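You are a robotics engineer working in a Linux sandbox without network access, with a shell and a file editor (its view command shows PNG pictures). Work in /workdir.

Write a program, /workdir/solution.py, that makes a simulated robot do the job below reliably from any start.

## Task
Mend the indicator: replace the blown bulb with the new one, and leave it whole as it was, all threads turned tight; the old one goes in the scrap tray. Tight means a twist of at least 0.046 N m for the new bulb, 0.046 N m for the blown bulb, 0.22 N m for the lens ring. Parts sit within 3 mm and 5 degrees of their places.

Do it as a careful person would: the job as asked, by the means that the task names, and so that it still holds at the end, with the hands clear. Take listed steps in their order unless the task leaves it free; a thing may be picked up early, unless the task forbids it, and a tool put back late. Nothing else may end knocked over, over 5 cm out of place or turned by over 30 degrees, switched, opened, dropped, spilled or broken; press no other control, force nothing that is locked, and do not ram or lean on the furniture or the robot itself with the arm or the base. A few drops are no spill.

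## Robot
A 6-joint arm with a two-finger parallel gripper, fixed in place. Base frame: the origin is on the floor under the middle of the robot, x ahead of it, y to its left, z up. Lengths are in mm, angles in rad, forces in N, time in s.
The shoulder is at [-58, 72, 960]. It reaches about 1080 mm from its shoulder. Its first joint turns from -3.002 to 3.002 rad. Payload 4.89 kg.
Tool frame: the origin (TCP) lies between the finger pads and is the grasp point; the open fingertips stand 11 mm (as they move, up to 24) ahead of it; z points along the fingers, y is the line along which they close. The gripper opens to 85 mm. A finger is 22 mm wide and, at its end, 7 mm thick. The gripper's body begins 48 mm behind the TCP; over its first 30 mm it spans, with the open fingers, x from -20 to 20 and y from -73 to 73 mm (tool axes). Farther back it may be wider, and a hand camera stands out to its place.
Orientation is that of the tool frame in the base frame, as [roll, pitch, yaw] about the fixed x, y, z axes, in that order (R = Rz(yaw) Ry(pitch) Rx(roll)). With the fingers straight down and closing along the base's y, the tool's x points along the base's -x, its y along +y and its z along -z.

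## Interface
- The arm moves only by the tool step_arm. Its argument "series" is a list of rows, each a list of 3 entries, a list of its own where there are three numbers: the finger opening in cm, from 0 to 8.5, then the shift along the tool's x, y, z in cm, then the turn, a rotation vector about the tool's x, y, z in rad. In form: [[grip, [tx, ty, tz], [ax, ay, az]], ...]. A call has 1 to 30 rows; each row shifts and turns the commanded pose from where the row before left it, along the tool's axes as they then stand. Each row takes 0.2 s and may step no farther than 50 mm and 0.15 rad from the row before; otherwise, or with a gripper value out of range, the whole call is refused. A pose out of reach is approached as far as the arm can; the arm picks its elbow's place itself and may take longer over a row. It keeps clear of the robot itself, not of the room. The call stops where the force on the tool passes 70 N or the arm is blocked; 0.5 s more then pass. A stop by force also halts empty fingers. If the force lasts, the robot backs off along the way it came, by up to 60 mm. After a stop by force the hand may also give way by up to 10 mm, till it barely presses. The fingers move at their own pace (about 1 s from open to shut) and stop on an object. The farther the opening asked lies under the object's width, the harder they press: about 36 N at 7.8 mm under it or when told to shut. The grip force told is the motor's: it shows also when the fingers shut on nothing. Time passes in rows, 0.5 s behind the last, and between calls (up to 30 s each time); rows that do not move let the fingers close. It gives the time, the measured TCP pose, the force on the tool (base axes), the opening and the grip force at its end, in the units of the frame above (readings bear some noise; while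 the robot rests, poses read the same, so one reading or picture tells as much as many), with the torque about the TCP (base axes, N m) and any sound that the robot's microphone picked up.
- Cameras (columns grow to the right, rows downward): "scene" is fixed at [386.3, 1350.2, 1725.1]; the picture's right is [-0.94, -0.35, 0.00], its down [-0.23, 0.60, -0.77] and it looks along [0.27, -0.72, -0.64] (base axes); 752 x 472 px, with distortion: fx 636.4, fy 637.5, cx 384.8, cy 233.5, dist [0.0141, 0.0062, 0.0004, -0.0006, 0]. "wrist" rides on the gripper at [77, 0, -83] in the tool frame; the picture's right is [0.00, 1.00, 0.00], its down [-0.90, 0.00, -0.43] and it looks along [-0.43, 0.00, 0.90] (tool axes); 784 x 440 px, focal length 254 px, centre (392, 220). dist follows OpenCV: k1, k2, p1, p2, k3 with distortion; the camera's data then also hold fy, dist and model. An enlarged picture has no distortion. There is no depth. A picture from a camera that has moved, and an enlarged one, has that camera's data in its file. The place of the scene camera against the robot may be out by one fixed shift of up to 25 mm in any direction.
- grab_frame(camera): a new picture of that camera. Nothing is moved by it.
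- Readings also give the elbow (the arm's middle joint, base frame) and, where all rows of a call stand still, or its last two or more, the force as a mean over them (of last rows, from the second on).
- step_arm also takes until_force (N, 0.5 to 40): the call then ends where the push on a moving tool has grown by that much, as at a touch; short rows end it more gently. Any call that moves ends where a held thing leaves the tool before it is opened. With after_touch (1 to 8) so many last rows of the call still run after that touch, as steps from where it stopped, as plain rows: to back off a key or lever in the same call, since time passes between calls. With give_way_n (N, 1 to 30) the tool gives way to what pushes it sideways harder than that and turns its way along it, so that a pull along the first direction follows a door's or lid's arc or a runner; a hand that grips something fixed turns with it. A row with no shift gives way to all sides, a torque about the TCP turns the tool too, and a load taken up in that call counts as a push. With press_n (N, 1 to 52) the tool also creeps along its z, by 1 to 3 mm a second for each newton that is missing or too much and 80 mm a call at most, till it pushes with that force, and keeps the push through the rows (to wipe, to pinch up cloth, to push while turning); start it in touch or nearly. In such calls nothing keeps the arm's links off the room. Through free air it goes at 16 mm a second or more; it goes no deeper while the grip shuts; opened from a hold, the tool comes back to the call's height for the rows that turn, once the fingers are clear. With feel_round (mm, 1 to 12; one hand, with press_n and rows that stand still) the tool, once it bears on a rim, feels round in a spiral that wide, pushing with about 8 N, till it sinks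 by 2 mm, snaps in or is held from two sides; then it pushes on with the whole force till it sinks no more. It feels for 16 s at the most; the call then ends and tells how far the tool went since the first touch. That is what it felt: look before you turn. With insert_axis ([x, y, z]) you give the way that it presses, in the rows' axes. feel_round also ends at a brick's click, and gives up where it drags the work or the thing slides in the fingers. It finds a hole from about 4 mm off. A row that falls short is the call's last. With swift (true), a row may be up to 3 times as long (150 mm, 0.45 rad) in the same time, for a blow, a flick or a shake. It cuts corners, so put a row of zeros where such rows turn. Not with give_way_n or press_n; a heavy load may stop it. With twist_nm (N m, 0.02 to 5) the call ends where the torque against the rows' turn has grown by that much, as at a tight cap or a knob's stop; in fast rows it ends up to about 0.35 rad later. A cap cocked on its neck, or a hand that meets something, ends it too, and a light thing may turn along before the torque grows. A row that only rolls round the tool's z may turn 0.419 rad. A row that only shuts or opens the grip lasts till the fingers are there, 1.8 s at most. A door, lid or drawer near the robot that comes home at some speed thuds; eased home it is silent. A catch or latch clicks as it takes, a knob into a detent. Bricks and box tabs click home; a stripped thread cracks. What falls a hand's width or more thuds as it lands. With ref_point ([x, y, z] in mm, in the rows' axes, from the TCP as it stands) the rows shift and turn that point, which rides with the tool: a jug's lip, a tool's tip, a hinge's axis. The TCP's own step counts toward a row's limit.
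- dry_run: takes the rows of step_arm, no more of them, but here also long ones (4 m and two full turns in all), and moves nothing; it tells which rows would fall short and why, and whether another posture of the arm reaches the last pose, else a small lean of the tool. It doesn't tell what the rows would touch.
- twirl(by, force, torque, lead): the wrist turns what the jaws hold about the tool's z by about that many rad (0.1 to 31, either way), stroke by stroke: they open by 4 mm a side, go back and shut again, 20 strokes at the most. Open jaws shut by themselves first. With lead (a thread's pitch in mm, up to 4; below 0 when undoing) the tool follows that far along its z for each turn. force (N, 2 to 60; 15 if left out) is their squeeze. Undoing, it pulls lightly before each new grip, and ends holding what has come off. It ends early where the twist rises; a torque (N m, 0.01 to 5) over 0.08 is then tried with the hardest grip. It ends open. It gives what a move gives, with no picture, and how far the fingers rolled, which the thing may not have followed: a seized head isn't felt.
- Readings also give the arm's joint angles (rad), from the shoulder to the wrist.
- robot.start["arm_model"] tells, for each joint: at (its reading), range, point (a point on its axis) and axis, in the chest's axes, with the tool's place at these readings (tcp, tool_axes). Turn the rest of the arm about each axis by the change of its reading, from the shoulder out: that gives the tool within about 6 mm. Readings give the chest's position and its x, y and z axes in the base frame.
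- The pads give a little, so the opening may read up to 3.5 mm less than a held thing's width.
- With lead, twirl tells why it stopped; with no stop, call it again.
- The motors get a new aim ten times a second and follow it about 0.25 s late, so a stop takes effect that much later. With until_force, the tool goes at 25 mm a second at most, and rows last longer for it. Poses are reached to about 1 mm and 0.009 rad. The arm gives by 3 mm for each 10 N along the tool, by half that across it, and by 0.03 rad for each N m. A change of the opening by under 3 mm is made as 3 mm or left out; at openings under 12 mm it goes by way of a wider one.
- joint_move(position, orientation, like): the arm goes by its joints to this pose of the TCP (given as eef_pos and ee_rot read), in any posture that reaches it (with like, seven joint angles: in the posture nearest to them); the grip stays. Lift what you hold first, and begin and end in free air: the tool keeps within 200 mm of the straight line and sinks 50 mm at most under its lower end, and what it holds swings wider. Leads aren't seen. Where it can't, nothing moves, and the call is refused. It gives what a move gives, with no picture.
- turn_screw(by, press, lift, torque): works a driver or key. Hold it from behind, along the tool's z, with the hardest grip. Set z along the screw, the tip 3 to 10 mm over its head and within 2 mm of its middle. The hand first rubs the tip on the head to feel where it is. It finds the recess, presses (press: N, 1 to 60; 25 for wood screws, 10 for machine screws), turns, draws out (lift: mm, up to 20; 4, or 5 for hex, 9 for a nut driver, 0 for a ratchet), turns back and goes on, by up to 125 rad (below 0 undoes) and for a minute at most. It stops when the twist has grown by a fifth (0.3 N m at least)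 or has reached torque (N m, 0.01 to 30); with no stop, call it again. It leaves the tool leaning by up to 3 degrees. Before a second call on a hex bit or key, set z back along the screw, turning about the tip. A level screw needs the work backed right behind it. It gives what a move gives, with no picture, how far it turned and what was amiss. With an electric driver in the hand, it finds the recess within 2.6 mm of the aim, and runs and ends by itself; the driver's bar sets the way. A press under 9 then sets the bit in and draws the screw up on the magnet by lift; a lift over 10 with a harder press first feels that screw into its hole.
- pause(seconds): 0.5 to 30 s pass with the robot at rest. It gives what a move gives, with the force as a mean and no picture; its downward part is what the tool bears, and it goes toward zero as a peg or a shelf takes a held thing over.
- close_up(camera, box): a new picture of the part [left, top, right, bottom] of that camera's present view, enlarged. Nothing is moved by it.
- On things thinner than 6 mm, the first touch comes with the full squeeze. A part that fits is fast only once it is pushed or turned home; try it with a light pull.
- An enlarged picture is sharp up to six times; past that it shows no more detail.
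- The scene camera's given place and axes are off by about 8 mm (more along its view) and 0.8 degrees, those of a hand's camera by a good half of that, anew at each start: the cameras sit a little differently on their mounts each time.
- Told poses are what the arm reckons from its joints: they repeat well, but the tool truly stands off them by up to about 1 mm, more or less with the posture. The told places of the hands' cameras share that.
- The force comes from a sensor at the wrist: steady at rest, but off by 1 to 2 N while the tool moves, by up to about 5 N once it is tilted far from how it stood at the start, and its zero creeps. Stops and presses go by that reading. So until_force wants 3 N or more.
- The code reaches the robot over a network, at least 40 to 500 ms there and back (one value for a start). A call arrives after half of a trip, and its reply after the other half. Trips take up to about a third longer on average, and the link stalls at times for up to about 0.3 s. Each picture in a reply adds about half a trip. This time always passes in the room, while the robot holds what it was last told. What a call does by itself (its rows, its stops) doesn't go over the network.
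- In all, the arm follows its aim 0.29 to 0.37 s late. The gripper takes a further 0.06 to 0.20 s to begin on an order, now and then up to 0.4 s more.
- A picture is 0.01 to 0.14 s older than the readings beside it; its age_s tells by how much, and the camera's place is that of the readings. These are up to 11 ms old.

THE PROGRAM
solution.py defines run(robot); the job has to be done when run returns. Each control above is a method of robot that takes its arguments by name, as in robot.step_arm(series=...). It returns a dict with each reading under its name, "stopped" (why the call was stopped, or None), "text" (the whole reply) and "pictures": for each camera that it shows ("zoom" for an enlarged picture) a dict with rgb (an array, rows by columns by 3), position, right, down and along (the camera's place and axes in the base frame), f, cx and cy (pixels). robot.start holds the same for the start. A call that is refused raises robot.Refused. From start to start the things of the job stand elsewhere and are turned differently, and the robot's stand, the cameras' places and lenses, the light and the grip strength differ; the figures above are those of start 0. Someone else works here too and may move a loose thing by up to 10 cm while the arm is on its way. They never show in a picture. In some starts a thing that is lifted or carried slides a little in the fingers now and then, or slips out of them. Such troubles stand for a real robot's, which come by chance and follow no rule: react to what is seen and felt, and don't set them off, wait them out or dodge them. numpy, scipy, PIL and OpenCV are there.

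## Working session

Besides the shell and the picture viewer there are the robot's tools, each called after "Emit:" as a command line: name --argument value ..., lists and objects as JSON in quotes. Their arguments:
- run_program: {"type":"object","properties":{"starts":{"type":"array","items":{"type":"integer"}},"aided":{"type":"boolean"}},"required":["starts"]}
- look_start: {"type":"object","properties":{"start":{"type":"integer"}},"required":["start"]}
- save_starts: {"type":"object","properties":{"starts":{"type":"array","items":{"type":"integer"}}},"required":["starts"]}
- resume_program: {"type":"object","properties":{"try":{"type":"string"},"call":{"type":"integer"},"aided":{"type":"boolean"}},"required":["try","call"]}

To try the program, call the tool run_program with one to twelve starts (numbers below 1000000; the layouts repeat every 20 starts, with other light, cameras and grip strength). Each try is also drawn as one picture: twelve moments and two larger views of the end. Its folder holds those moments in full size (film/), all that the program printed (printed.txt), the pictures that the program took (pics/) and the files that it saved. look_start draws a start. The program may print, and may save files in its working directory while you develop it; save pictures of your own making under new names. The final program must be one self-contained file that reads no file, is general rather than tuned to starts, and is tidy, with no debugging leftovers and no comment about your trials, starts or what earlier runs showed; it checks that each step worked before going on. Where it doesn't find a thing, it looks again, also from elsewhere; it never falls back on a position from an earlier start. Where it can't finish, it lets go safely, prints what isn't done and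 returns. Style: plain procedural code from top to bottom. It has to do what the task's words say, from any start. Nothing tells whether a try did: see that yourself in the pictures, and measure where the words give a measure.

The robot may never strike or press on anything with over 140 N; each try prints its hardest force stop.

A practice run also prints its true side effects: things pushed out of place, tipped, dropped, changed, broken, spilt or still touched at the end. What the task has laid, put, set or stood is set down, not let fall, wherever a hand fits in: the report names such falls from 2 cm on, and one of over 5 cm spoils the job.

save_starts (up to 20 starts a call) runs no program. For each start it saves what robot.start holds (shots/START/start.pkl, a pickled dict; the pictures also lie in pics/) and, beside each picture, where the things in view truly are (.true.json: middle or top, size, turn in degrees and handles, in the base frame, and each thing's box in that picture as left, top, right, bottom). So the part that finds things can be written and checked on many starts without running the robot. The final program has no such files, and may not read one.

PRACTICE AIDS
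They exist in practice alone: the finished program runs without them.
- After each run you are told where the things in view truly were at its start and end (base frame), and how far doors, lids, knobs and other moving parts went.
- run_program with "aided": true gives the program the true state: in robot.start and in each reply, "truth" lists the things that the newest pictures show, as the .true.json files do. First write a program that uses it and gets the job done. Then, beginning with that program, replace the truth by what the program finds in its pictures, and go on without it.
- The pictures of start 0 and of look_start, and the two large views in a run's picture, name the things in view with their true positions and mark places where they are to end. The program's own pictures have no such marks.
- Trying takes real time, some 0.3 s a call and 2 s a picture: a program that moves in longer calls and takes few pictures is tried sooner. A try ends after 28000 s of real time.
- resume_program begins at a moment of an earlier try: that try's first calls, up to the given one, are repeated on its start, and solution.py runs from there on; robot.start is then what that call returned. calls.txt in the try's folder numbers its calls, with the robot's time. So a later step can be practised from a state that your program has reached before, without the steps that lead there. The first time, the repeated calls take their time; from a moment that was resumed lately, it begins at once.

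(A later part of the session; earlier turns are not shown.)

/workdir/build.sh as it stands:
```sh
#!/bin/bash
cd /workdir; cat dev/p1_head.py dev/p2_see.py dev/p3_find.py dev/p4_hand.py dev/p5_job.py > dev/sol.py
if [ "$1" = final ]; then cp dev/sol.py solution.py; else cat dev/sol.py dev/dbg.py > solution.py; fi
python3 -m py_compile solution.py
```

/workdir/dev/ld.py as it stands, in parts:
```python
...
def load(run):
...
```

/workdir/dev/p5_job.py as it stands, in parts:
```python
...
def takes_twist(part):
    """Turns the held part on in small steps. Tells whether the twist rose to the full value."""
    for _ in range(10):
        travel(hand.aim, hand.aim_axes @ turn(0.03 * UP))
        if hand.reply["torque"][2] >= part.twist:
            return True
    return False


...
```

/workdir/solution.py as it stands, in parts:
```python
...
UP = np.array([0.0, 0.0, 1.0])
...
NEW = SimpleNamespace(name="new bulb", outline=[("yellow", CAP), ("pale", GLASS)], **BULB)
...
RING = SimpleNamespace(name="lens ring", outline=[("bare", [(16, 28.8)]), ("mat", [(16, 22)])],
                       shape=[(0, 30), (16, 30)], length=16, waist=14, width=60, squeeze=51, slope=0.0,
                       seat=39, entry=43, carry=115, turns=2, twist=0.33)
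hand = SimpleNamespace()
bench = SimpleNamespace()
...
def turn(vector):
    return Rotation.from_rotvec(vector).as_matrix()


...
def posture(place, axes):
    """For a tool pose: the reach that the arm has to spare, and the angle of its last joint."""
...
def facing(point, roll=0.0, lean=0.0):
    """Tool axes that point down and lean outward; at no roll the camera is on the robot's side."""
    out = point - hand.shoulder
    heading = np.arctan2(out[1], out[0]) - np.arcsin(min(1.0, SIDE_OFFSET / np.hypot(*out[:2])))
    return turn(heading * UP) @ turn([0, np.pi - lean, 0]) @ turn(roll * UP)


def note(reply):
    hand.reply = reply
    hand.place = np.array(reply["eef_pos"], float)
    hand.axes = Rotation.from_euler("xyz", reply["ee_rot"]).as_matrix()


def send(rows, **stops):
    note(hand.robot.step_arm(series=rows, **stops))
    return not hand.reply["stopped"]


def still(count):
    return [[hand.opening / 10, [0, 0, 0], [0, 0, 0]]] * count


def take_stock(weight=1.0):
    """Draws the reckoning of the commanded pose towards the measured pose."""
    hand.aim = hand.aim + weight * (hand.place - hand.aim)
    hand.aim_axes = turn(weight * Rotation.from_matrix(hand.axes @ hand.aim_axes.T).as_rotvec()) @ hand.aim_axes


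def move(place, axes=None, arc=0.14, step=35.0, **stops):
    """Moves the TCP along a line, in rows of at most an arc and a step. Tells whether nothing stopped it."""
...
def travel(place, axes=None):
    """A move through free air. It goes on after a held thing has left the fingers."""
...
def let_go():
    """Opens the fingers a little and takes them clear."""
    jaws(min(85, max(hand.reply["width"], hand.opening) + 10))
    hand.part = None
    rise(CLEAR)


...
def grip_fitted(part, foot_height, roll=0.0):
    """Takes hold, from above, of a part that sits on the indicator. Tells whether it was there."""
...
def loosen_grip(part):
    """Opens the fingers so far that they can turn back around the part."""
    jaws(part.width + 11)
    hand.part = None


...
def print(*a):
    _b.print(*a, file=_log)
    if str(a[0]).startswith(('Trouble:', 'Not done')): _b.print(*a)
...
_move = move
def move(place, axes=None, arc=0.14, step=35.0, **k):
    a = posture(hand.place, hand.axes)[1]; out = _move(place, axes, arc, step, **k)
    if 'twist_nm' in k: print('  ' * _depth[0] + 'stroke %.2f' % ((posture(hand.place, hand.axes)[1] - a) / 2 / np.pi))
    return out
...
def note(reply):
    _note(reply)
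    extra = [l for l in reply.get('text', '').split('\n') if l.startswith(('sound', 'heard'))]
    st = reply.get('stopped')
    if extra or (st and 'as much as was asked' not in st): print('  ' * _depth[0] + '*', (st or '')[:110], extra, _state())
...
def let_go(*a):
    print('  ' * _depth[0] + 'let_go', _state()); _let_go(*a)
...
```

```bash
cd /workdir && python3 dev/sm.py 024; grep -A60 '> fit_ring' runs/024_start146/log.txt | cut -c1-200 | head -48
```

```text
024_start120 R+0 L-0 B-0 i0.99 N-0 i0.99 N+1>1 [0.25t 0.38] L-0>-0 seat0.94 R-0>-0 [2.01t 0.34]
024_start129 R-1 L+0 B-0 i0.99 N+1 i0.99 N+1>1 [0.26t 0.18] <<the lens is no longer where it was seen>> L+0>0 seat0.92 R-0>-0 [2.02t 0.54]
024_start136 R-0 L+0 B-1 i0.99 N-0 i0.99 N+1>1 [0.25t 0.31] L+0>0 seat0.91 R+1>1 [2.02t 0.34]
024_start138 R+0 L-0 B-1 i0.96 N-0 i0.99 N+1>1 [0.25t 0.22] L-0>-0 seat0.91 R+0>0 [2.01t 0.52]
024_start141 R-0 L+0 B-1 i0.99 N-0 i0.99 N+1>1 [0.25t 0.28] L+0>0 seat0.96 R+0>0 [2.01t 0.51]
024_start146 R-0 L+0 B-1 i0.97 N-0 i0.99 N+1>1 [0.25t 0.19] L+0>0 seat0.89 R+21>15 <<the ring does not go over the lens>> R+6 R+21>0 [2.01t 0.43]
024_start152 R-1 L+0 B-1 i0.99 N+2 i0.99 N+1>1 [0.25t 0.37] L+0>0 seat0.91 R+1>1 [2.01t 0.58]
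024_start157 R+0 L+0 B+0 i0.99 N-0 i0.99 N+1>1 [0.25t 0.11] L+0>0 seat0.89 R+0>0 [2.01t 0.70]
> fit_ring 0
  locate lens ring -> P([620.8 449.8 739.8] [0. 0. 1.]) #184 @[621.6 449.7 856. ] t395 w85.1 F[-0.5  0.2 -0.3] T-0.01
     truth lens ring err [-0.2 -0.2 -0.2] tilt 0.0 vs 0
  plan_grip G([620.8 449.8 760.8], z[ 0.  0. -1.]x[-0.87 -0.5  -0.  ], 60, 0.02)
  check #187 q0.99
  close_on lens ring -> True #190 @[620.5 450.3 761.2] t408 w59.2 F[ 0.  -0.1  0.5] T-0.01
  lower lens ring [750.2 449.8 804.5] -> 20.80 #195 @[750.3 449.2 825.3] t421 w59.2 F[-0.7  0.3  0.5] T0.00
  * stopped in row 3: it sank and bears again, or is held from two sides; the commanded pose is now the measured o [] #196 @[750.4 449.9 819.1] t425 w59.2 F[-0.1 -0.3  1.1] T0.01
  * stopped in row 3: it sank and bears again, or is held from two sides; the commanded pose is now the measured o [] #197 @[749.3 448.9 819.3] t430 w59.2 F[1.1 1.1 0.4] T0.01
  offer lens ring -> 14.80 #197 @[749.3 448.9 819.3] t430 w59.2 F[1.1 1.1 0.4] T0.01
  !! fit_ring the ring does not go over the lens #197 @[749.3 448.9 819.3] t430 w59.2 F[1.1 1.1 0.4] T0.01
Trouble: the ring does not go over the lens
> clear_hand
  is_fast -> False #198 @[749.1 448.7 825.9] t432 w59.2 F[-0.2  0.4 -1. ] T-0.02
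  lower lens ring [620.5 449.7 762.1] -> 5.78 #202 @[620.8 449.8 767.9] t442 w59.2 F[-0.1  0.1  0. ] T0.02
  let_go #202 @[620.8 449.8 767.9] t442 w59.2 F[-0.1  0.1  0. ] T0.02
clear_hand -> None #204 @[620.3 449.3 854.9] t445 w69.1 F[-0.3  0.3 -0.4] T-0.01
> fit_ring 1
  > unscrew lens ring
    let_go #210 @[750.1 450.  800. ] t459 w52.0 F[-0.5  0.4  0.1] T0.01
    close_on lens ring -> False #212 @[750.  449.9 854.8] t462 w61.9 F[-0.2 -0.3 -0.5] T0.00
  unscrew -> False #212 @[750.  449.9 854.8] t462 w61.9 F[-0.2 -0.3 -0.5] T0.00
  locate lens ring -> P([618.1 448.8 740. ] [0. 0. 1.]) #222 @[618.5 448.2 856.2] t482 w85.1 F[-0.1 -0.1  0. ] T0.00
     truth lens ring err [ 0.1 -0.2  0. ] tilt 0.0 vs 0
  plan_grip G([618.1 448.8 761.1], z[ 0.  0. -1.]x[-0.87 -0.5  -0.  ], 60, 0.02)
  check #225 q0.99
  close_on lens ring -> True #228 @[617.7 448.5 761.5] t495 w59.2 F[-0.4  0.1  0.9] T0.00
  lower lens ring [749.7 449.8 804.6] -> 20.84 #233 @[750.1 449.4 825.4] t507 w59.2 F[-0.8  0.2  0.2] T0.01
  * stopped in row 3: it sank and bears again, or is held from two sides; the commanded pose is now the measured o [] #234 @[749.7 449.9 804.8] t513 w59.2 F[0.7 1.1 0.3] T0.00
  offer lens ring -> 0.24 #234 @[749.7 449.9 804.8] t513 w59.2 F[0.7 1.1 0.3] T0.00
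  let_go #234 @[749.7 449.9 804.8] t513 w59.2 F[0.7 1.1 0.3] T0.00
  > screw_tight lens ring
    close_on lens ring -> True #240 @[750.3 449.9 804.4] t527 w59.2 F[-0.1  0.2  0.6] T0.01
    stroke 0.78
    close_on lens ring -> True #250 @[750.1 449.8 803.1] t558 w59.6 F[0.  0.2 0.1] T0.00
    stroke 0.78
    close_on lens ring -> True #260 @[749.9 450.1 801. ] t588 w59.2 F[-0.7  0.   0.6] T-0.01
    * stopped in row 8: the torque grew by the amount asked; the commanded pose is now the measured one [] #263 @[750.3 449.8 799.4] t598 w59.2 F[-0.6 -0.7  1.4] T-0.40
    stroke 0.45
    is_fast -> True #265 @[750.3 449.8 799.5] t601 w59.2 F[-1.1 -0.4  1.3] T-0.24
    takes_twist lens ring -> True #266 @[750.3 449.8 799.4] t602 w59.2 F[-0.3  0.2  0. ] T0.43
    let_go #266 @[750.3 449.8 799.4] t602 w59.2 F[-0.3  0.2  0. ] T0.43
  screw_tight -> None #268 @[750.6 450.2 855.5] t605 w69.1 F[0.  0.3 0. ] T-0.02
fit_ring -> None #268 @[750.6 450.2 855.5] t605 w69.1 F[0.  0.3 0. ] T-0.02
> clear_hand
  let_go #268 @[750.6 450.2 855.5] t605 w69.1 F[0.  0.3 0. ] T-0.02
clear_hand -> None #269 @[750.6 450.2 855.4] t606 w79.2 F[0.  0.2 0. ] T-0.02
The indicator is mended, and the blown bulb is in the scrap tray.
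```

```bash
cd /workdir && cat > dev/x_break.py <<'EOF'

_st = screw_tight
def breakaway(part, tag):
    out = []
    grip_fitted(part, part.seat, 0.5)
    for lim in ((0.046, 0.07, 0.1, 0.15, 0.2) if part is not RING else (0.22, 0.26, 0.3, 0.36, 0.45)):
        t0 = hand.reply['torque'][2]
        r0 = posture(hand.place, hand.axes)[1]
        free = _move(hand.aim, hand.aim_axes @ turn(-0.1 * UP), 0.004, twist_nm=max(0.02, lim + t0))
        out.append('%.3f:%s(t0 %.2f, t1 %.2f, %.3f rad)' % (lim, 'FREE' if free else 'held', t0, hand.reply['torque'][2], posture(hand.place, hand.axes)[1] - r0))
        if free: break
    _b.print(tag, part.name, ' '.join(out))
    let_go()
def screw_tight(part):
    _st(part); breakaway(part, 'after')
_un = unscrew
def unscrew(part):
    breakaway(part, 'as found'); return _un(part)
EOF
./build.sh && cat dev/x_break.py >> solution.py
```

```text
(no output)
```

Emit:
run_program --starts '[127,133,157]' --aided true

```text
start 127: the program ran to its end; ended at 598 s after 237 calls; force stops 0; side effects: none; picture: runs/025_start127/film.png
truly, at the start (base frame, mm): indicator lens middle [650.0, 500.0, 802.0], turned -90.0 degrees; new bulb middle [557.0, 482.0, 751.0], turned -66.0 degrees; lens ring middle [650.0, 500.0, 787.0], turned -90.0 degrees; scrap tray top [670.0, 260.0, 744.0], turned -90.0 degrees; scrap tray middle [670.0, 260.0, 757.0], turned -90.0 degrees
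truly, at the end (base frame, mm): indicator lens middle [650.0, 500.0, 802.0], turned -90.0 degrees; lens ring middle [650.0, 500.0, 787.0], turned -128.0 degrees; blown bulb middle [665.0, 265.0, 754.0], turned -125.0 degrees; scrap tray top [670.0, 260.0, 744.0], turned -90.0 degrees; spare holder middle [660.0, 690.0, 754.0], turned -90.0 degrees; scrap tray middle [670.0, 260.0, 757.0], turned -90.0 degrees; leaflet middle [947.0, 370.0, 873.0], turned -82.0 degrees
as found lens ring 0.220:FREE(t0 0.08, t1 0.06, -0.090 rad)
as found blown bulb 0.046:FREE(t0 0.02, t1 -0.02, -0.096 rad)
after new bulb 0.046:FREE(t0 0.00, t1 -0.01, -0.097 rad)
after lens ring 0.220:held(t0 -0.08, t1 0.06, -0.001 rad) 0.260:FREE(t0 0.06, t1 0.02, -0.092 rad)

start 133: the program ran to its end; ended at 569 s after 243 calls; force stops 0; side effects: none; picture: runs/025_start133/film.png
truly, at the start (base frame, mm): indicator lens middle [700.0, 350.0, 802.0], turned -90.0 degrees; new bulb middle [813.0, 430.0, 751.0], turned 57.0 degrees; lens ring middle [700.0, 350.0, 787.0], turned -90.0 degrees; scrap tray top [720.0, 110.0, 744.0], turned -90.0 degrees
truly, at the end (base frame, mm): indicator lens middle [700.0, 350.0, 802.0], turned -90.0 degrees; lens ring middle [700.0, 350.0, 787.0], turned -99.0 degrees; blown bulb middle [725.0, 116.0, 755.0], turned -134.0 degrees; scrap tray top [720.0, 110.0, 744.0], turned -90.0 degrees; spare holder middle [710.0, 540.0, 754.0], turned -90.0 degrees; scrap tray middle [720.0, 110.0, 757.0], turned -90.0 degrees; leaflet middle [1023.0, 418.0, 873.0], turned -93.0 degrees
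as found lens ring 0.220:FREE(t0 0.08, t1 0.00, -0.100 rad)
as found blown bulb 0.046:held(t0 -0.01, t1 -0.01, -0.007 rad) 0.070:FREE(t0 -0.01, t1 -0.04, -0.100 rad)
after new bulb 0.046:held(t0 0.00, t1 -0.06, -0.007 rad) 0.070:FREE(t0 -0.06, t1 -0.04, -0.103 rad)
after lens ring 0.220:held(t0 -0.06, t1 -0.08, -0.000 rad) 0.260:held(t0 -0.08, t1 -0.11, -0.001 rad) 0.300:held(t0 -0.11, t1 0.04, -0.009 rad) 0.360:FREE(t0 0.04, t1 -0.12, -0.089 rad)

start 157: the program ran to its end; ended at 697 s after 278 calls; force stops 0; side effects: none; picture: runs/025_start157/film.png
truly, at the start (base frame, mm): indicator lens middle [650.0, 350.0, 802.0], turned -90.0 degrees; new bulb middle [721.0, 430.0, 751.0], turned 139.0 degrees; lens ring middle [650.0, 350.0, 787.0], turned -90.0 degrees; scrap tray top [670.0, 110.0, 744.0], turned -90.0 degrees
truly, at the end (base frame, mm): indicator lens middle [650.0, 350.0, 802.0], turned -90.0 degrees; lens ring middle [650.0, 350.0, 787.0], turned -109.0 degrees; blown bulb middle [675.0, 115.0, 755.0], turned -130.0 degrees; scrap tray top [670.0, 110.0, 744.0], turned -90.0 degrees; spare holder middle [660.0, 540.0, 754.0], turned -90.0 degrees; leaflet middle [939.0, 385.0, 873.0], turned -89.0 degrees; scrap tray middle [670.0, 110.0, 757.0], turned -90.0 degrees
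as found lens ring 0.220:FREE(t0 -0.10, t1 0.04, -0.100 rad)
as found blown bulb 0.046:FREE(t0 0.01, t1 -0.03, -0.097 rad)
after new bulb 0.046:FREE(t0 0.01, t1 -0.03, -0.091 rad)
after lens ring 0.220:held(t0 -0.10, t1 0.14, 0.000 rad) 0.260:held(t0 0.14, t1 -0.04, -0.003 rad) 0.300:held(t0 -0.04, t1 0.20, -0.001 rad) 0.360:held(t0 0.20, t1 0.13, -0.014 rad) 0.450:FREE(t0 0.13, t1 0.11, -0.100 rad)
```

```bash
cd /workdir && cat > dev/x_break.py <<'EOF'

_st = screw_tight
def breakaway(part, tag):
    out = []
    grip_fitted(part, part.seat, 0.5)
    r0 = posture(hand.place, hand.axes)[1]
    for k in range(30):
        out.append('%.0f' % (100 * hand.reply['torque'][2]))
        send([[hand.opening / 10, [0, 0, 0], [0, 0, -0.0015 * (1 + (part is RING))]]] + still(2))
    take_stock()
    _b.print(tag, part.name, ' '.join(out), '| %.3f' % (posture(hand.place, hand.axes)[1] - r0))
    let_go()
def screw_tight(part):
    _st(part); breakaway(part, 'after')
_un = unscrew
def unscrew(part):
    breakaway(part, 'as found'); return _un(part)
EOF
./build.sh && cat dev/x_break.py >> solution.py; grep -h -A4 "stroke 0.2" runs/024*/log.txt | grep -v stroke | head -0; grep -h -B1 -A3 "stroke 0.2" runs/024*/log.txt | sed 's/.*\(torque grew\|is_fast\|takes_twist\|let_go\|stroke\).* T/\1 /' | tr '\n' ' ' | sed 's/--/\n/g'
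```

```text
torque grew -0.04     stroke 0.25 is_fast -0.02 takes_twist 0.38 let_go 0.38 
 torque grew -0.05     stroke 0.26 is_fast -0.01 takes_twist 0.18 let_go 0.18 
 torque grew -0.04     stroke 0.25 is_fast 0.00 takes_twist 0.31 let_go 0.31 
 torque grew -0.03     stroke 0.25 is_fast -0.01 takes_twist 0.22 let_go 0.22 
 torque grew -0.01     stroke 0.25 is_fast 0.02 takes_twist 0.28 let_go 0.28 
 torque grew -0.05     stroke 0.25 is_fast -0.04 takes_twist 0.19 let_go 0.19 
 torque grew -0.04     stroke 0.25 is_fast -0.04 takes_twist 0.37 let_go 0.37 
 torque grew -0.04     stroke 0.25 is_fast -0.02 takes_twist 0.11 let_go 0.11 
```

Emit:
run_program --starts '[127,133,157]' --aided true

```text
start 127: the program ran to its end; ended at 751 s after 354 calls; force stops 0; side effects: none; picture: runs/026_start127/film.png
truly, at the start (base frame, mm): indicator lens middle [650.0, 500.0, 802.0], turned -90.0 degrees; new bulb middle [557.0, 482.0, 751.0], turned -66.0 degrees; lens ring middle [650.0, 500.0, 787.0], turned -90.0 degrees; scrap tray top [670.0, 260.0, 744.0], turned -90.0 degrees; scrap tray middle [670.0, 260.0, 757.0], turned -90.0 degrees
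truly, at the end (base frame, mm): indicator lens middle [650.0, 499.0, 802.0], turned -90.0 degrees; lens ring middle [650.0, 500.0, 787.0], turned -126.0 degrees; blown bulb middle [660.0, 268.0, 754.0], turned -125.0 degrees; scrap tray top [670.0, 260.0, 744.0], turned -90.0 degrees; spare holder middle [660.0, 690.0, 754.0], turned -90.0 degrees; scrap tray middle [670.0, 260.0, 757.0], turned -90.0 degrees; leaflet middle [947.0, 370.0, 873.0], turned -82.0 degrees
as found lens ring 7 -7 8 9 7 4 13 5 1 7 6 8 -2 9 -1 6 1 10 6 3 3 3 1 1 2 0 0 1 -1 0 | -0.082
as found blown bulb 2 3 3 2 1 -1 -1 0 -1 1 -2 -1 -1 -1 0 -2 -1 -1 0 1 -1 0 0 1 2 -2 -1 0 0 1 | -0.047
after new bulb 8 9 9 0 0 -1 0 1 2 0 1 1 0 -1 -1 0 1 0 2 -1 -1 -1 -1 -1 -1 0 0 1 -2 -2 | -0.044
after lens ring -5 -5 12 -6 3 12 -31 2 20 -8 -10 5 13 3 -14 17 -7 3 9 0 -19 -5 -2 15 9 20 15 -11 -13 17 | -0.084

start 133: the program ran to its end; ended at 690 s after 354 calls; force stops 0; side effects: none; picture: runs/026_start133/film.png
truly, at the start (base frame, mm): indicator lens middle [700.0, 350.0, 802.0], turned -90.0 degrees; new bulb middle [813.0, 430.0, 751.0], turned 57.0 degrees; lens ring middle [700.0, 350.0, 787.0], turned -90.0 degrees; scrap tray top [720.0, 110.0, 744.0], turned -90.0 degrees
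truly, at the end (base frame, mm): indicator lens middle [700.0, 350.0, 802.0], turned -90.0 degrees; lens ring middle [700.0, 350.0, 787.0], turned -115.0 degrees; blown bulb middle [718.0, 116.0, 754.0], turned -134.0 degrees; scrap tray top [720.0, 110.0, 744.0], turned -90.0 degrees; spare holder middle [710.0, 540.0, 754.0], turned -90.0 degrees; scrap tray middle [720.0, 110.0, 757.0], turned -90.0 degrees; leaflet middle [1023.0, 418.0, 873.0], turned -93.0 degrees
as found lens ring -8 -6 1 3 -4 4 3 4 -5 -2 -2 2 -2 -4 4 -5 2 3 4 5 3 -4 -4 -4 0 -3 1 -3 4 3 | -0.090
as found blown bulb 0 -1 -1 0 -1 0 -1 -5 -5 -4 -5 -5 -5 -5 -4 -5 -5 -4 -5 -5 -4 -4 -3 -3 -4 -3 -4 -4 -4 -3 | -0.039
after new bulb -2 -2 0 -1 -4 -3 -3 -2 -2 -5 -4 -3 -3 -3 -5 -5 -4 -2 -3 -4 -3 -3 -2 -2 -3 -3 -2 -2 -1 -4 | -0.047
after lens ring -12 -19 -11 0 -24 -7 -21 -1 -15 -22 -24 -9 -24 -9 -31 -17 -16 -36 -9 -11 -13 -23 -13 -19 -9 1 -29 3 -10 -2 | -0.084

start 157: the program ran to its end; ended at 835 s after 391 calls; force stops 0; side effects: none; picture: runs/026_start157/film.png
truly, at the start (base frame, mm): indicator lens middle [650.0, 350.0, 802.0], turned -90.0 degrees; new bulb middle [721.0, 430.0, 751.0], turned 139.0 degrees; lens ring middle [650.0, 350.0, 787.0], turned -90.0 degrees; scrap tray top [670.0, 110.0, 744.0], turned -90.0 degrees
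truly, at the end (base frame, mm): indicator lens middle [650.0, 350.0, 802.0], turned -90.0 degrees; lens ring middle [650.0, 350.0, 787.0], turned -101.0 degrees; blown bulb middle [668.0, 114.0, 754.0], turned -124.0 degrees; scrap tray top [670.0, 110.0, 744.0], turned -90.0 degrees; spare holder middle [660.0, 540.0, 754.0], turned -90.0 degrees; leaflet middle [939.0, 385.0, 873.0], turned -89.0 degrees; scrap tray middle [670.0, 110.0, 757.0], turned -90.0 degrees
as found lens ring -9 1 -9 4 -7 5 4 2 1 -3 6 -2 -4 5 -4 4 5 0 -5 3 3 3 -2 3 4 0 2 2 -3 -3 | -0.086
as found blown bulb 1 1 0 0 1 -4 -4 -3 -3 -4 -4 -4 -3 -3 -2 -4 -3 -4 -3 -4 -3 -4 -3 -3 -4 -3 -3 -3 -3 -5 | -0.045
after new bulb 2 2 2 2 2 -3 -3 -2 -2 -2 -4 -3 -3 -2 -1 -4 -4 -3 -2 -2 -4 -2 -2 -2 -2 -4 -4 -2 -2 -2 | -0.040
after lens ring -17 -5 -15 -3 -37 -6 8 -19 20 10 29 -9 6 9 38 6 20 6 -1 0 15 34 -6 -9 3 0 28 -25 -20 10 | -0.084
```

```bash
cd /workdir && grep -A22 'offer new bulb' runs/024_start157/log.txt | cut -c1-170 | head -12; grep -A12 'offer lens ring' runs/024_start157/log.txt | cut -c1-170 | head -4; tail -1 runs/024_start157/log.txt; python3 -c "
import pickle; d=pickle.load(open('runs/024_start157/views.pkl','rb')); print(d['bench'], d['shoulder']); v=d['views']; k=sorted(v)[-8]; print(k, v[k]['truth'])"
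```

```text
  offer new bulb -> 1.06 #141 @[637.6 346.3 812.5] t346 w24.3 F[0.5 1.1 0.9] T-0.12
  let_go #141 @[637.6 346.3 812.5] t346 w24.3 F[0.5 1.1 0.9] T-0.12
  > screw_tight new bulb
    close_on new bulb -> True #148 @[649.9 350.3 813.7] t361 w24.3 F[1.  0.2 0. ] T0.01
    * stopped in row 22: the torque grew by the amount asked; the commanded pose is now the measured one [] #150 @[650.  350.1 812.6] t368 w24.3 F[1.4 0.3 0.4] T-0.04
    stroke 0.25
    is_fast -> True #152 @[650.  350.1 812.6] t371 w24.3 F[0.7 0.1 0.2] T-0.02
    takes_twist new bulb -> True #154 @[650.  350.1 812.6] t374 w24.3 F[ 0.5  0.2 -0.1] T0.11
    let_go #154 @[650.  350.1 812.6] t374 w24.3 F[ 0.5  0.2 -0.1] T0.11
  screw_tight -> None #156 @[650.2 350.  854.5] t378 w33.9 F[ 0.9  0.4 -0.2] T0.00
fit_new_bulb -> None #156 @[650.2 350.  854.5] t378 w33.9 F[ 0.9  0.4 -0.2] T0.00
> fit_lens 0
  offer lens ring -> 0.34 #208 @[649.5 350.1 804.1] t501 w59.5 F[ 0.5 -0.1  0.3] T0.01
  let_go #208 @[649.5 350.1 804.1] t501 w59.5 F[ 0.5 -0.1  0.3] T0.01
  > screw_tight lens ring
    close_on lens ring -> True #214 @[649.6 350.3 803.6] t517 w58.9 F[0.5 0.3 0. ] T0.02
mount [ 0.5 -0.9 -2.7 -6.7  0.4 -2.3] bench [649.7 350.2 739.5] calls 245 cpu 9
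{'z': np.float64(739.450230186829), 'top': 83, 'middle': array([649.69654913, 350.19565519, 739.45023019]), 'axes': array([[ 0.99999736,  0.00229948,  0.        ],
       [-0.00229948,  0.99999736,  0.        ],
       [ 0.        ,  0.        ,  1.        ]])} [ 60.   0. 960.]
182 [{'name': 'indicator lens', 'centre': [650.0, 350.0, 802.0], 'size': [50.0, 50.0, 41.0], 'yaw': -89.0, 'tilt': 0, 'foot_top_z': [782.0, 823.0]}, {'name': 'new bulb', 'centre': [650.0, 350.0, 790.0], 'size': [25.0, 25.0, 48.0], 'yaw': 118.0, 'tilt': 0, 'foot_top_z': [766.0, 814.0]}, {'name': 'lens ring', 'centre': [520.0, 350.0, 748.0], 'size': [60.0, 60.0, 16.0], 'yaw': -104.0, 'tilt': 0, 'foot_top_z': [740.0, 756.0]}, {'name': 'blown bulb', 'centre': [666.0, 116.0, 754.0], 'size': [25.0, 25.0, 48.0], 'yaw': -129.0, 'tilt': 82, 'foot_top_z': [734.0, 775.0]}, {'name': 'scrap tray', 'top': [670.0, 110.0, 744.0], 'size': [120.0, 90.0], 'yaw': -90.0}, {'name': 'spare holder', 'centre': [660.0, 540.0, 754.0], 'size': [48.0, 48.0, 29.0], 'yaw': -90.0, 'tilt': 0, 'foot_top_z': [740.0, 769.0]}, {'name': 'scrap tray', 'centre': [670.0, 110.0, 757.0], 'size': [130.0, 100.0, 35.0], 'yaw': -90.0, 'tilt': 0, 'foot_top_z': [740.0, 775.0]}, {'name': 'leaflet', 'centre': [939.0, 385.0, 873.0], 'size': [420.0, 193.0, 265.0], 'yaw': -89.0, 'tilt': 0, 'foot_top_z': [740.0, 1005.0]}]
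```

```bash
cd /workdir && cat > dev/x_trace.py <<'EOF'

np.set_printoptions(precision=1, suppress=True)
def run(robot):
    hand.robot, hand.opening, hand.part, hand.mount = robot, 34.0, None, np.zeros(6)
    note(robot.start); hand.aim, hand.aim_axes = hand.place, hand.axes
    hand.shoulder = np.array([60., 0, 960]); bench.z = 739.45; bench.middle = np.array([649.7, 350.2, 739.45])
    part = NEW
    def yaw():
        return [t['yaw'] for t in robot.grab_frame(camera='wrist')['truth'] if t['name'] == part.name]
    grip_fitted(part, part.entry, -1.5)
    r0 = posture(hand.place, hand.axes)[1]
    print('yaw0', yaw())
    travel(hand.aim - 2.0 * UP, hand.aim_axes @ turn(1.3 * UP))
    def trace(d, n, lim=9):
        out = []
        for k in range(n):
            send([[hand.opening / 10, [0, 0, 0], [0, 0, d]]] + still(2))
            out.append('%.3f:%.0f' % (posture(hand.place, hand.axes)[1] - r0, 100 * hand.reply['torque'][2]))
            if hand.reply['torque'][2] > lim: break
        print(' '.join(out), yaw(), hand.reply['ft_force'])
    trace(0.02, 30, 0.12)
    trace(0.0, 3)
    trace(-0.003, 25)
    trace(-0.02, 12)
    trace(0.02, 30, 0.25)
    trace(0.01, 6)
    trace(-0.003, 25)
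    trace(-0.02, 12)
    r = robot.twirl(by=2, force=15, torque=0.07, lead=3); print(r['text'][:600], yaw())
    r = robot.twirl(by=-0.5, force=15, torque=0.046, lead=-3); print(r['text'][:600], yaw())
EOF
./build.sh final && cat dev/x_trace.py >> solution.py
```

```text
(no output)
```

Emit:
resume_program --try "024_start157" --call 143 --aided true

```text
start 157: the program ran to its end; ended at 561 s after 132 calls; force stops 0; side effects: none; picture: runs/027_start157/film.png
truly, at the start (base frame, mm): indicator lens middle [650.0, 350.0, 802.0], turned -90.0 degrees; new bulb middle [721.0, 430.0, 751.0], turned 139.0 degrees; lens ring middle [650.0, 350.0, 787.0], turned -90.0 degrees; scrap tray top [670.0, 110.0, 744.0], turned -90.0 degrees
truly, at the end (base frame, mm): indicator lens middle [570.0, 220.0, 760.0], turned -105.0 degrees; new bulb middle [650.0, 350.0, 790.0], turned 126.0 degrees; lens ring middle [520.0, 350.0, 748.0], turned -104.0 degrees; blown bulb middle [666.0, 116.0, 754.0], turned -129.0 degrees; spare holder middle [660.0, 540.0, 754.0], turned -90.0 degrees; scrap tray middle [670.0, 110.0, 757.0], turned -90.0 degrees; leaflet middle [939.0, 385.0, 873.0], turned -89.0 degrees
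yaw0 [-152.0]
1.327:4 1.343:4 1.368:4 1.390:5 1.407:4 1.427:5 1.446:5 1.466:5 1.486:5 1.507:6 1.528:6 1.545:6 1.566:5 1.580:29 [118.0] [1.0, -0.1, 3.4]
1.581:27 1.581:25 1.581:24 [118.0] [1.3, -0.2, 3.8]
1.582:22 1.579:0 1.579:0 1.579:1 1.577:-4 1.577:-3 1.567:-4 1.567:-4 1.565:-3 1.554:-5 1.554:-4 1.554:-4 1.554:-4 1.544:-4 1.544:-4 1.544:-3 1.544:-3 1.534:-4 1.532:-3 1.532:-3 1.532:-3 1.521:-4 1.521:-4 1.521:-4 1.511:-4 [122.0] [0.5, 0.3, 3.2]
1.493:-5 1.474:-4 1.453:-4 1.433:-4 1.413:-3 1.393:-3 1.373:-4 1.354:-4 1.332:-3 1.314:-2 1.294:-2 1.274:-3 [135.0] [0.4, 0.3, 2.7]
1.287:4 1.309:3 1.332:5 1.345:5 1.370:5 1.391:5 1.412:5 1.424:5 1.450:5 1.470:5 1.492:5 1.512:5 1.527:7 1.548:5 1.569:5 1.583:28 [118.0] [0.6, -0.1, 3.1]
1.591:28 1.607:29 1.612:28 1.623:31 1.632:28 1.640:30 [118.0] [0.3, 0.0, 3.2]
1.642:22 1.643:16 1.643:15 1.640:-3 1.640:-1 1.640:-1 1.636:-5 1.636:-4 1.626:-4 1.625:-4 1.625:-2 1.619:-4 1.619:-4 1.618:-4 1.605:-3 1.605:-2 1.605:-2 1.605:-2 1.592:-4 1.592:-3 1.592:-3 1.592:-2 1.588:-4 1.584:-4 1.584:-4 [121.0] [0.4, -0.4, 3.0]
1.563:-5 1.544:-4 1.523:-5 1.503:-5 1.481:-3 1.460:-4 1.440:-4 1.420:0 1.398:-4 1.377:-4 1.355:1 1.343:-3 [134.0] [0.6, -0.2, 2.5]
t: 547.0
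eef_pos: [650.4, 350.1, 812.5]
ee_rot: [3.136, -0.002, -2.922]
ft_force: [0.3, 0.0, -0.1]
mean force: [0.36, 0.04, -0.09]
torque: [0.01, 0.04, 0.0]
width: 36.5
gripper_force: 0.1
joint angles: [0.337, 0.667, 0.0, 1.562, 2.229, 1.566, 0.117]
elbow: [306.2, 93.0, 1294.0]
chest position: [0.0, 0.0, 960.0]
chest axes: [[1.0, 0.0, 0.0], [0.0, 1.0, 0.0], [0.0, 0.0, 1.0]]
fingers rolled: 0.244
strokes: 2
stopped: the twist at the wrist rose to the torque asked for [122.0]
t: 560.2
eef_pos: [650.3, 350.1, 812.9]
ee_rot: [3.136, 0.0, -2.864]
ft_force: [0.3, 0.7, -0.6]
mean force: [0.2, 0.47, -0.44]
torque: [-0.09, 0.04, -0.01]
width: 35.2
gripper_force: 0.0
joint angles: [0.337, 0.667, 0.0, 1.562, 2.227, 1.566, 0.059]
elbow: [306.2, 93.0, 1294.0]
chest position: [0.0, 0.0, 960.0]
chest axes: [[1.0, 0.0, 0.0], [0.0, 1.0, 0.0], [0.0, 0.0, 1.0]]
fingers rolled: -0.017
strokes: 2
stopped: the twist at the wrist rose to the torque asked for [126.0]
```

```bash
cd /workdir && cat > dev/x_trace.py <<'EOF'

np.set_printoptions(precision=1, suppress=True)
def run(robot):
    hand.robot, hand.opening, hand.part, hand.mount = robot, 70.0, None, np.zeros(6)
    note(robot.start); hand.aim, hand.aim_axes = hand.place, hand.axes
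    hand.shoulder = np.array([60., 0, 960]); bench.z = 739.45; bench.middle = np.array([649.7, 350.2, 739.45])
    part = RING
    def yaw():
        return [t['yaw'] for t in robot.grab_frame(camera='wrist')['truth'] if t['name'] == part.name]
    print('yaw0', yaw())
    for k in range(2):
        grip_fitted(part, part.entry - 1.5 * k, -2.45)
        travel(hand.aim - 1.5 * UP)
        move(hand.aim - 1.55 * UP, facing(bench.middle, 2.45), 0.08)
        loosen_grip(part); print(yaw())
    grip_fitted(part, part.entry - 3.1, -2.45)
    r0 = posture(hand.place, hand.axes)[1] - 9.8
    travel(hand.aim - 2.0 * UP, hand.aim_axes @ turn(1.9 * UP))
    def trace(d, n, lim=9):
        out = []
        for k in range(n):
            send([[hand.opening / 10, [0, 0, 0], [0, 0, d]]] + still(2))
            out.append('%.2f:%.0f' % (posture(hand.place, hand.axes)[1] - r0 - 4 * np.pi, 100 * hand.reply['torque'][2]))
            if hand.reply['torque'][2] > lim: break
        print(' '.join(out), yaw(), hand.reply['ft_force'])
    trace(0.04, 18, 0.45)
    trace(0.015, 25, 0.6)
    trace(0.0, 8)
    trace(-0.015, 15)
    trace(-0.04, 12)
EOF
./build.sh final && cat dev/x_trace.py >> solution.py
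```

```text
(no output)
```

Emit:
resume_program --try "024_start157" --call 210 --aided true

```text
start 157: the program ran to its end; ended at 699 s after 105 calls; force stops 0; side effects: rw ring is still touched; picture: runs/028_start157/film.png
truly, at the start (base frame, mm): indicator lens middle [650.0, 350.0, 802.0], turned -90.0 degrees; new bulb middle [721.0, 430.0, 751.0], turned 139.0 degrees; lens ring middle [650.0, 350.0, 787.0], turned -90.0 degrees; scrap tray top [670.0, 110.0, 744.0], turned -90.0 degrees
truly, at the end (base frame, mm): indicator lens middle [650.0, 350.0, 802.0], turned -89.0 degrees; lens ring middle [650.0, 350.0, 787.0], turned -85.0 degrees; blown bulb middle [666.0, 116.0, 754.0], turned -129.0 degrees; spare holder middle [660.0, 540.0, 754.0], turned -90.0 degrees; scrap tray middle [670.0, 110.0, 757.0], turned -90.0 degrees; leaflet middle [939.0, 385.0, 873.0], turned -89.0 degrees
yaw0 [-119.0]
[-40.0]
[39.0]
-0.82:3 -0.79:3 -0.74:3 -0.71:0 -0.66:-1 -0.63:3 -0.59:4 -0.55:-4 -0.51:0 -0.47:5 -0.43:4 -0.38:4 -0.35:2 -0.30:-2 -0.27:-1 -0.23:-3 -0.19:0 -0.14:4 [-110.0] [1.1, 3.4, -0.6]
-0.13:-3 -0.12:2 -0.10:1 -0.08:4 -0.07:-5 -0.05:5 -0.04:-2 -0.03:1 -0.01:11 0.00:-6 0.02:22 0.03:21 0.05:32 0.06:39 0.07:10 0.09:15 0.10:47 0.11:36 0.13:74 [-123.0] [1.3, 0.4, 0.3]
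0.13:47 0.13:46 0.14:6 0.14:42 0.14:37 0.14:39 0.14:1 0.14:11 [-123.0] [-0.3, -0.7, 0.3]
0.13:-7 0.12:-30 0.11:-64 0.09:-23 0.08:-8 0.06:-10 0.04:-29 0.02:11 0.00:-12 -0.01:-9 -0.02:-6 -0.04:-4 -0.05:2 -0.07:-4 -0.09:3 [-112.0] [1.5, 3.1, 0.0]
-0.12:-4 -0.16:-3 -0.20:2 -0.24:3 -0.28:4 -0.32:-4 -0.36:-1 -0.40:-5 -0.44:-4 -0.48:-2 -0.53:-4 -0.56:3 [-85.0] [-1.8, 2.1, -0.6]
```

```bash
cd /workdir && python3 - <<'EOF'
def sub(path, old, new):
    s = open(path).read()
    assert s.count(old) == 1, (path, old, s.count(old))
    open(path, 'w').write(s.replace(old, new))
sub('dev/p5_job.py', '''    """Turns the held part on in small steps. Tells whether the twist rose to the full value."""
    for _ in range(10):
        travel(hand.aim, hand.aim_axes @ turn(0.03 * UP))
        if hand.reply["torque"][2] >= part.twist:
            return True
''', '''    """Turns the held part on in small steps. Tells whether the twist was read at its full value twice."""
    full = 0
    for _ in range(12):
        travel(hand.aim, hand.aim_axes @ turn(0.03 * UP))
        full += hand.reply["torque"][2] >= part.twist
        if full == 2:
            return True
''')
EOF
./build.sh
```

```text
(no output)
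```

Emit:
run_program --starts '[200,201,202,203,204,205,206,207,208,209,210,211]' --aided true

```text
start 200: the program ran to its end; ended at 595 s after 249 calls; force stops 0; side effects: none; picture: runs/029_start200/film.png
truly, at the start (base frame, mm): indicator lens middle [700.0, 450.0, 802.0], turned -90.0 degrees; new bulb middle [746.0, 626.0, 751.0], turned 100.0 degrees; lens ring middle [700.0, 450.0, 787.0], turned -90.0 degrees; scrap tray top [720.0, 210.0, 744.0], turned -90.0 degrees; scrap tray middle [720.0, 210.0, 757.0], turned -90.0 degrees
truly, at the end (base frame, mm): indicator lens middle [700.0, 450.0, 802.0], turned -88.0 degrees; lens ring middle [700.0, 450.0, 787.0], turned -138.0 degrees; blown bulb middle [717.0, 216.0, 754.0], turned -143.0 degrees; scrap tray top [720.0, 210.0, 744.0], turned -90.0 degrees; spare holder middle [706.0, 607.0, 754.0], turned -112.0 degrees; scrap tray middle [720.0, 210.0, 757.0], turned -90.0 degrees; leaflet middle [990.0, 514.0, 873.0], turned -103.0 degrees

start 201: the program ran to its end; ended at 664 s after 254 calls; force stops 0; side effects: none; picture: runs/029_start201/film.png
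truly, at the start (base frame, mm): indicator lens middle [650.0, 400.0, 802.0], turned -90.0 degrees; new bulb middle [619.0, 494.0, 751.0], turned -126.0 degrees; lens ring middle [650.0, 400.0, 787.0], turned -90.0 degrees; scrap tray top [670.0, 160.0, 744.0], turned -90.0 degrees
truly, at the end (base frame, mm): indicator lens middle [650.0, 400.0, 802.0], turned -118.0 degrees; lens ring middle [650.0, 400.0, 787.0], turned -137.0 degrees; blown bulb middle [668.0, 153.0, 754.0], turned 36.0 degrees; scrap tray top [670.0, 160.0, 744.0], turned -90.0 degrees; spare holder middle [660.0, 590.0, 754.0], turned -90.0 degrees; leaflet middle [903.0, 320.0, 873.0], turned -95.0 degrees; scrap tray middle [670.0, 160.0, 757.0], turned -90.0 degrees
Trouble: the lens is no longer where it was seen

start 202: the program ran to its end; ended at 503 s after 215 calls; force stops 0; side effects: none; picture: runs/029_start202/film.png
truly, at the start (base frame, mm): indicator lens middle [750.0, 350.0, 802.0], turned -90.0 degrees; new bulb middle [644.0, 376.0, 750.0], turned 25.0 degrees; lens ring middle [750.0, 350.0, 787.0], turned -90.0 degrees; scrap tray top [770.0, 110.0, 744.0], turned -90.0 degrees; scrap tray middle [770.0, 110.0, 757.0], turned -90.0 degrees
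truly, at the end (base frame, mm): indicator lens middle [750.0, 350.0, 802.0], turned -59.0 degrees; lens ring middle [750.0, 350.0, 787.0], turned -123.0 degrees; blown bulb middle [769.0, 112.0, 754.0], turned -125.0 degrees; scrap tray top [770.0, 110.0, 744.0], turned -90.0 degrees; spare holder middle [760.0, 540.0, 754.0], turned -90.0 degrees; scrap tray middle [770.0, 110.0, 757.0], turned -90.0 degrees; leaflet middle [1056.0, 362.0, 873.0], turned -87.0 degrees

start 203: the program ran to its end; ended at 573 s after 239 calls; force stops 0; side effects: none; picture: runs/029_start203/film.png
truly, at the start (base frame, mm): indicator lens middle [700.0, 300.0, 802.0], turned -90.0 degrees; new bulb middle [802.0, 410.0, 751.0], turned -152.0 degrees; lens ring middle [700.0, 300.0, 787.0], turned -90.0 degrees; scrap tray top [720.0, 60.0, 744.0], turned -90.0 degrees; scrap tray middle [720.0, 60.0, 757.0], turned -90.0 degrees; spare holder middle [710.0, 490.0, 754.0], turned -90.0 degrees
truly, at the end (base frame, mm): indicator lens middle [700.0, 300.0, 802.0], turned -104.0 degrees; lens ring middle [700.0, 300.0, 787.0], turned -119.0 degrees; blown bulb middle [718.0, 65.0, 754.0], turned -140.0 degrees; scrap tray top [720.0, 60.0, 744.0], turned -90.0 degrees; spare holder middle [710.0, 490.0, 754.0], turned -90.0 degrees; scrap tray middle [720.0, 60.0, 757.0], turned -90.0 degrees; leaflet middle [993.0, 294.0, 873.0], turned -85.0 degrees

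start 204: the program ran to its end; ended at 530 s after 213 calls; force stops 0; side effects: none; picture: runs/029_start204/film.png
truly, at the start (base frame, mm): indicator lens middle [700.0, 450.0, 802.0], turned -90.0 degrees; new bulb middle [603.0, 571.0, 751.0], turned 175.0 degrees; lens ring middle [700.0, 450.0, 787.0], turned -90.0 degrees; scrap tray top [720.0, 210.0, 744.0], turned -90.0 degrees
truly, at the end (base frame, mm): indicator lens middle [701.0, 450.0, 802.0], turned -120.0 degrees; lens ring middle [700.0, 450.0, 787.0], turned -136.0 degrees; blown bulb middle [722.0, 219.0, 755.0], turned -143.0 degrees; scrap tray top [720.0, 210.0, 744.0], turned -90.0 degrees; spare holder middle [710.0, 640.0, 754.0], turned -90.0 degrees; leaflet middle [952.0, 376.0, 873.0], turned -72.0 degrees; scrap tray middle [720.0, 210.0, 757.0], turned -90.0 degrees

start 205: the program ran to its end; ended at 605 s after 260 calls; force stops 0; side effects: none; picture: runs/029_start205/film.png
truly, at the start (base frame, mm): indicator lens middle [250.0, 750.0, 802.0], turned 0.0 degrees; new bulb middle [-16.0, 812.0, 751.0], turned -6.0 degrees; lens ring middle [250.0, 750.0, 787.0], turned 0.0 degrees; scrap tray top [490.0, 770.0, 744.0], turned 0.0 degrees
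truly, at the end (base frame, mm): indicator lens middle [250.0, 750.0, 802.0], turned 30.0 degrees; lens ring middle [250.0, 750.0, 787.0], turned -1.0 degrees; blown bulb middle [492.0, 776.0, 754.0], turned -123.0 degrees; scrap tray top [490.0, 770.0, 744.0], turned 0.0 degrees; spare holder middle [60.0, 760.0, 754.0], turned 0.0 degrees; leaflet middle [192.0, 1010.0, 873.0], turned -3.0 degrees; scrap tray middle [490.0, 770.0, 757.0], turned 0.0 degrees

start 206: the program ran to its end; ended at 604 s after 257 calls; force stops 0; side effects: none; picture: runs/029_start206/film.png
truly, at the start (base frame, mm): indicator lens middle [750.0, 450.0, 802.0], turned -90.0 degrees; new bulb middle [836.0, 653.0, 751.0], turned 4.0 degrees; lens ring middle [750.0, 450.0, 787.0], turned -90.0 degrees; scrap tray top [770.0, 210.0, 744.0], turned -90.0 degrees
truly, at the end (base frame, mm): indicator lens middle [750.0, 450.0, 802.0], turned -60.0 degrees; lens ring middle [750.0, 450.0, 787.0], turned -132.0 degrees; blown bulb middle [769.0, 219.0, 754.0], turned -157.0 degrees; scrap tray top [770.0, 210.0, 744.0], turned -90.0 degrees; spare holder middle [788.0, 645.0, 754.0], turned -54.0 degrees; scrap tray middle [770.0, 210.0, 757.0], turned -90.0 degrees; leaflet middle [1032.0, 528.0, 873.0], turned -85.0 degrees
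Trouble: the lens ring is no longer where it was seen

start 207: the program ran to its end; ended at 494 s after 212 calls; force stops 0; side effects: none; picture: runs/029_start207/film.png
truly, at the start (base frame, mm): indicator lens middle [650.0, 500.0, 802.0], turned -90.0 degrees; new bulb middle [557.0, 482.0, 751.0], turned -65.0 degrees; lens ring middle [650.0, 500.0, 787.0], turned -90.0 degrees; scrap tray top [670.0, 260.0, 744.0], turned -90.0 degrees; scrap tray middle [670.0, 260.0, 757.0], turned -90.0 degrees
truly, at the end (base frame, mm): indicator lens middle [650.0, 500.0, 802.0], turned -90.0 degrees; lens ring middle [650.0, 500.0, 787.0], turned -131.0 degrees; blown bulb middle [664.0, 260.0, 754.0], turned -130.0 degrees; scrap tray top [670.0, 260.0, 744.0], turned -90.0 degrees; spare holder middle [660.0, 690.0, 754.0], turned -90.0 degrees; scrap tray middle [670.0, 260.0, 757.0], turned -90.0 degrees; leaflet middle [947.0, 370.0, 873.0], turned -82.0 degrees

start 208: the program ran to its end; ended at 542 s after 212 calls; force stops 0; side effects: none; picture: runs/029_start208/film.png
truly, at the start (base frame, mm): indicator lens middle [650.0, 300.0, 802.0], turned -90.0 degrees; new bulb middle [568.0, 402.0, 751.0], turned 14.0 degrees; lens ring middle [650.0, 300.0, 787.0], turned -90.0 degrees; scrap tray top [670.0, 60.0, 744.0], turned -90.0 degrees; scrap tray middle [670.0, 60.0, 757.0], turned -90.0 degrees; spare holder middle [660.0, 490.0, 754.0], turned -90.0 degrees; leaflet middle [931.0, 295.0, 873.0], turned -75.0 degrees
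truly, at the end (base frame, mm): indicator lens middle [650.0, 300.0, 802.0], turned -90.0 degrees; lens ring middle [650.0, 300.0, 787.0], turned -123.0 degrees; blown bulb middle [669.0, 64.0, 754.0], turned -134.0 degrees; scrap tray top [670.0, 60.0, 744.0], turned -90.0 degrees; spare holder middle [660.0, 490.0, 754.0], turned -90.0 degrees; leaflet middle [931.0, 295.0, 873.0], turned -75.0 degrees; scrap tray middle [670.0, 60.0, 757.0], turned -90.0 degrees

start 209: the program ran to its end; ended at 598 s after 257 calls; force stops 0; side effects: none; picture: runs/029_start209/film.png
truly, at the start (base frame, mm): indicator lens middle [600.0, 350.0, 802.0], turned -90.0 degrees; new bulb middle [501.0, 419.0, 755.0], turned -114.0 degrees; lens ring middle [600.0, 350.0, 787.0], turned -90.0 degrees; scrap tray top [620.0, 110.0, 744.0], turned -90.0 degrees; scrap tray middle [620.0, 110.0, 757.0], turned -90.0 degrees; spare holder middle [501.0, 454.0, 754.0], turned -90.0 degrees
truly, at the end (base frame, mm): indicator lens middle [600.0, 350.0, 802.0], turned -90.0 degrees; lens ring middle [600.0, 350.0, 787.0], turned -106.0 degrees; blown bulb middle [618.0, 119.0, 755.0], turned -144.0 degrees; scrap tray top [620.0, 110.0, 744.0], turned -90.0 degrees; spare holder middle [501.0, 454.0, 754.0], turned -90.0 degrees; leaflet middle [882.0, 384.0, 873.0], turned -81.0 degrees; scrap tray middle [620.0, 110.0, 757.0], turned -90.0 degrees

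start 210: the program ran to its end; ended at 511 s after 208 calls; force stops 0; side effects: none; picture: runs/029_start210/film.png
truly, at the start (base frame, mm): indicator lens middle [750.0, 300.0, 802.0], turned -90.0 degrees; new bulb middle [683.0, 423.0, 751.0], turned 173.0 degrees; lens ring middle [750.0, 300.0, 787.0], turned -90.0 degrees; scrap tray top [770.0, 60.0, 744.0], turned -90.0 degrees; spare holder middle [760.0, 490.0, 754.0], turned -90.0 degrees; scrap tray middle [770.0, 60.0, 757.0], turned -90.0 degrees
truly, at the end (base frame, mm): indicator lens middle [750.0, 300.0, 802.0], turned -89.0 degrees; lens ring middle [750.0, 300.0, 787.0], turned -123.0 degrees; blown bulb middle [768.0, 61.0, 755.0], turned -141.0 degrees; scrap tray top [770.0, 60.0, 744.0], turned -90.0 degrees; leaflet middle [980.0, 360.0, 873.0], turned -93.0 degrees; spare holder middle [760.0, 490.0, 754.0], turned -90.0 degrees; scrap tray middle [770.0, 60.0, 757.0], turned -90.0 degrees

start 211: the program ran to its end; ended at 497 s after 211 calls; force stops 0; side effects: none; picture: runs/029_start211/film.png
truly, at the start (base frame, mm): indicator lens middle [700.0, 400.0, 802.0], turned -90.0 degrees; new bulb middle [627.0, 587.0, 751.0], turned 131.0 degrees; lens ring middle [700.0, 400.0, 787.0], turned -90.0 degrees; scrap tray top [720.0, 160.0, 744.0], turned -90.0 degrees
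truly, at the end (base frame, mm): indicator lens middle [700.0, 400.0, 802.0], turned -120.0 degrees; lens ring middle [700.0, 400.0, 787.0], turned -120.0 degrees; blown bulb middle [721.0, 165.0, 754.0], turned -145.0 degrees; scrap tray top [720.0, 160.0, 744.0], turned -90.0 degrees; spare holder middle [710.0, 590.0, 754.0], turned -90.0 degrees; scrap tray middle [720.0, 160.0, 757.0], turned -90.0 degrees; leaflet middle [997.0, 289.0, 873.0], turned -80.0 degrees
```

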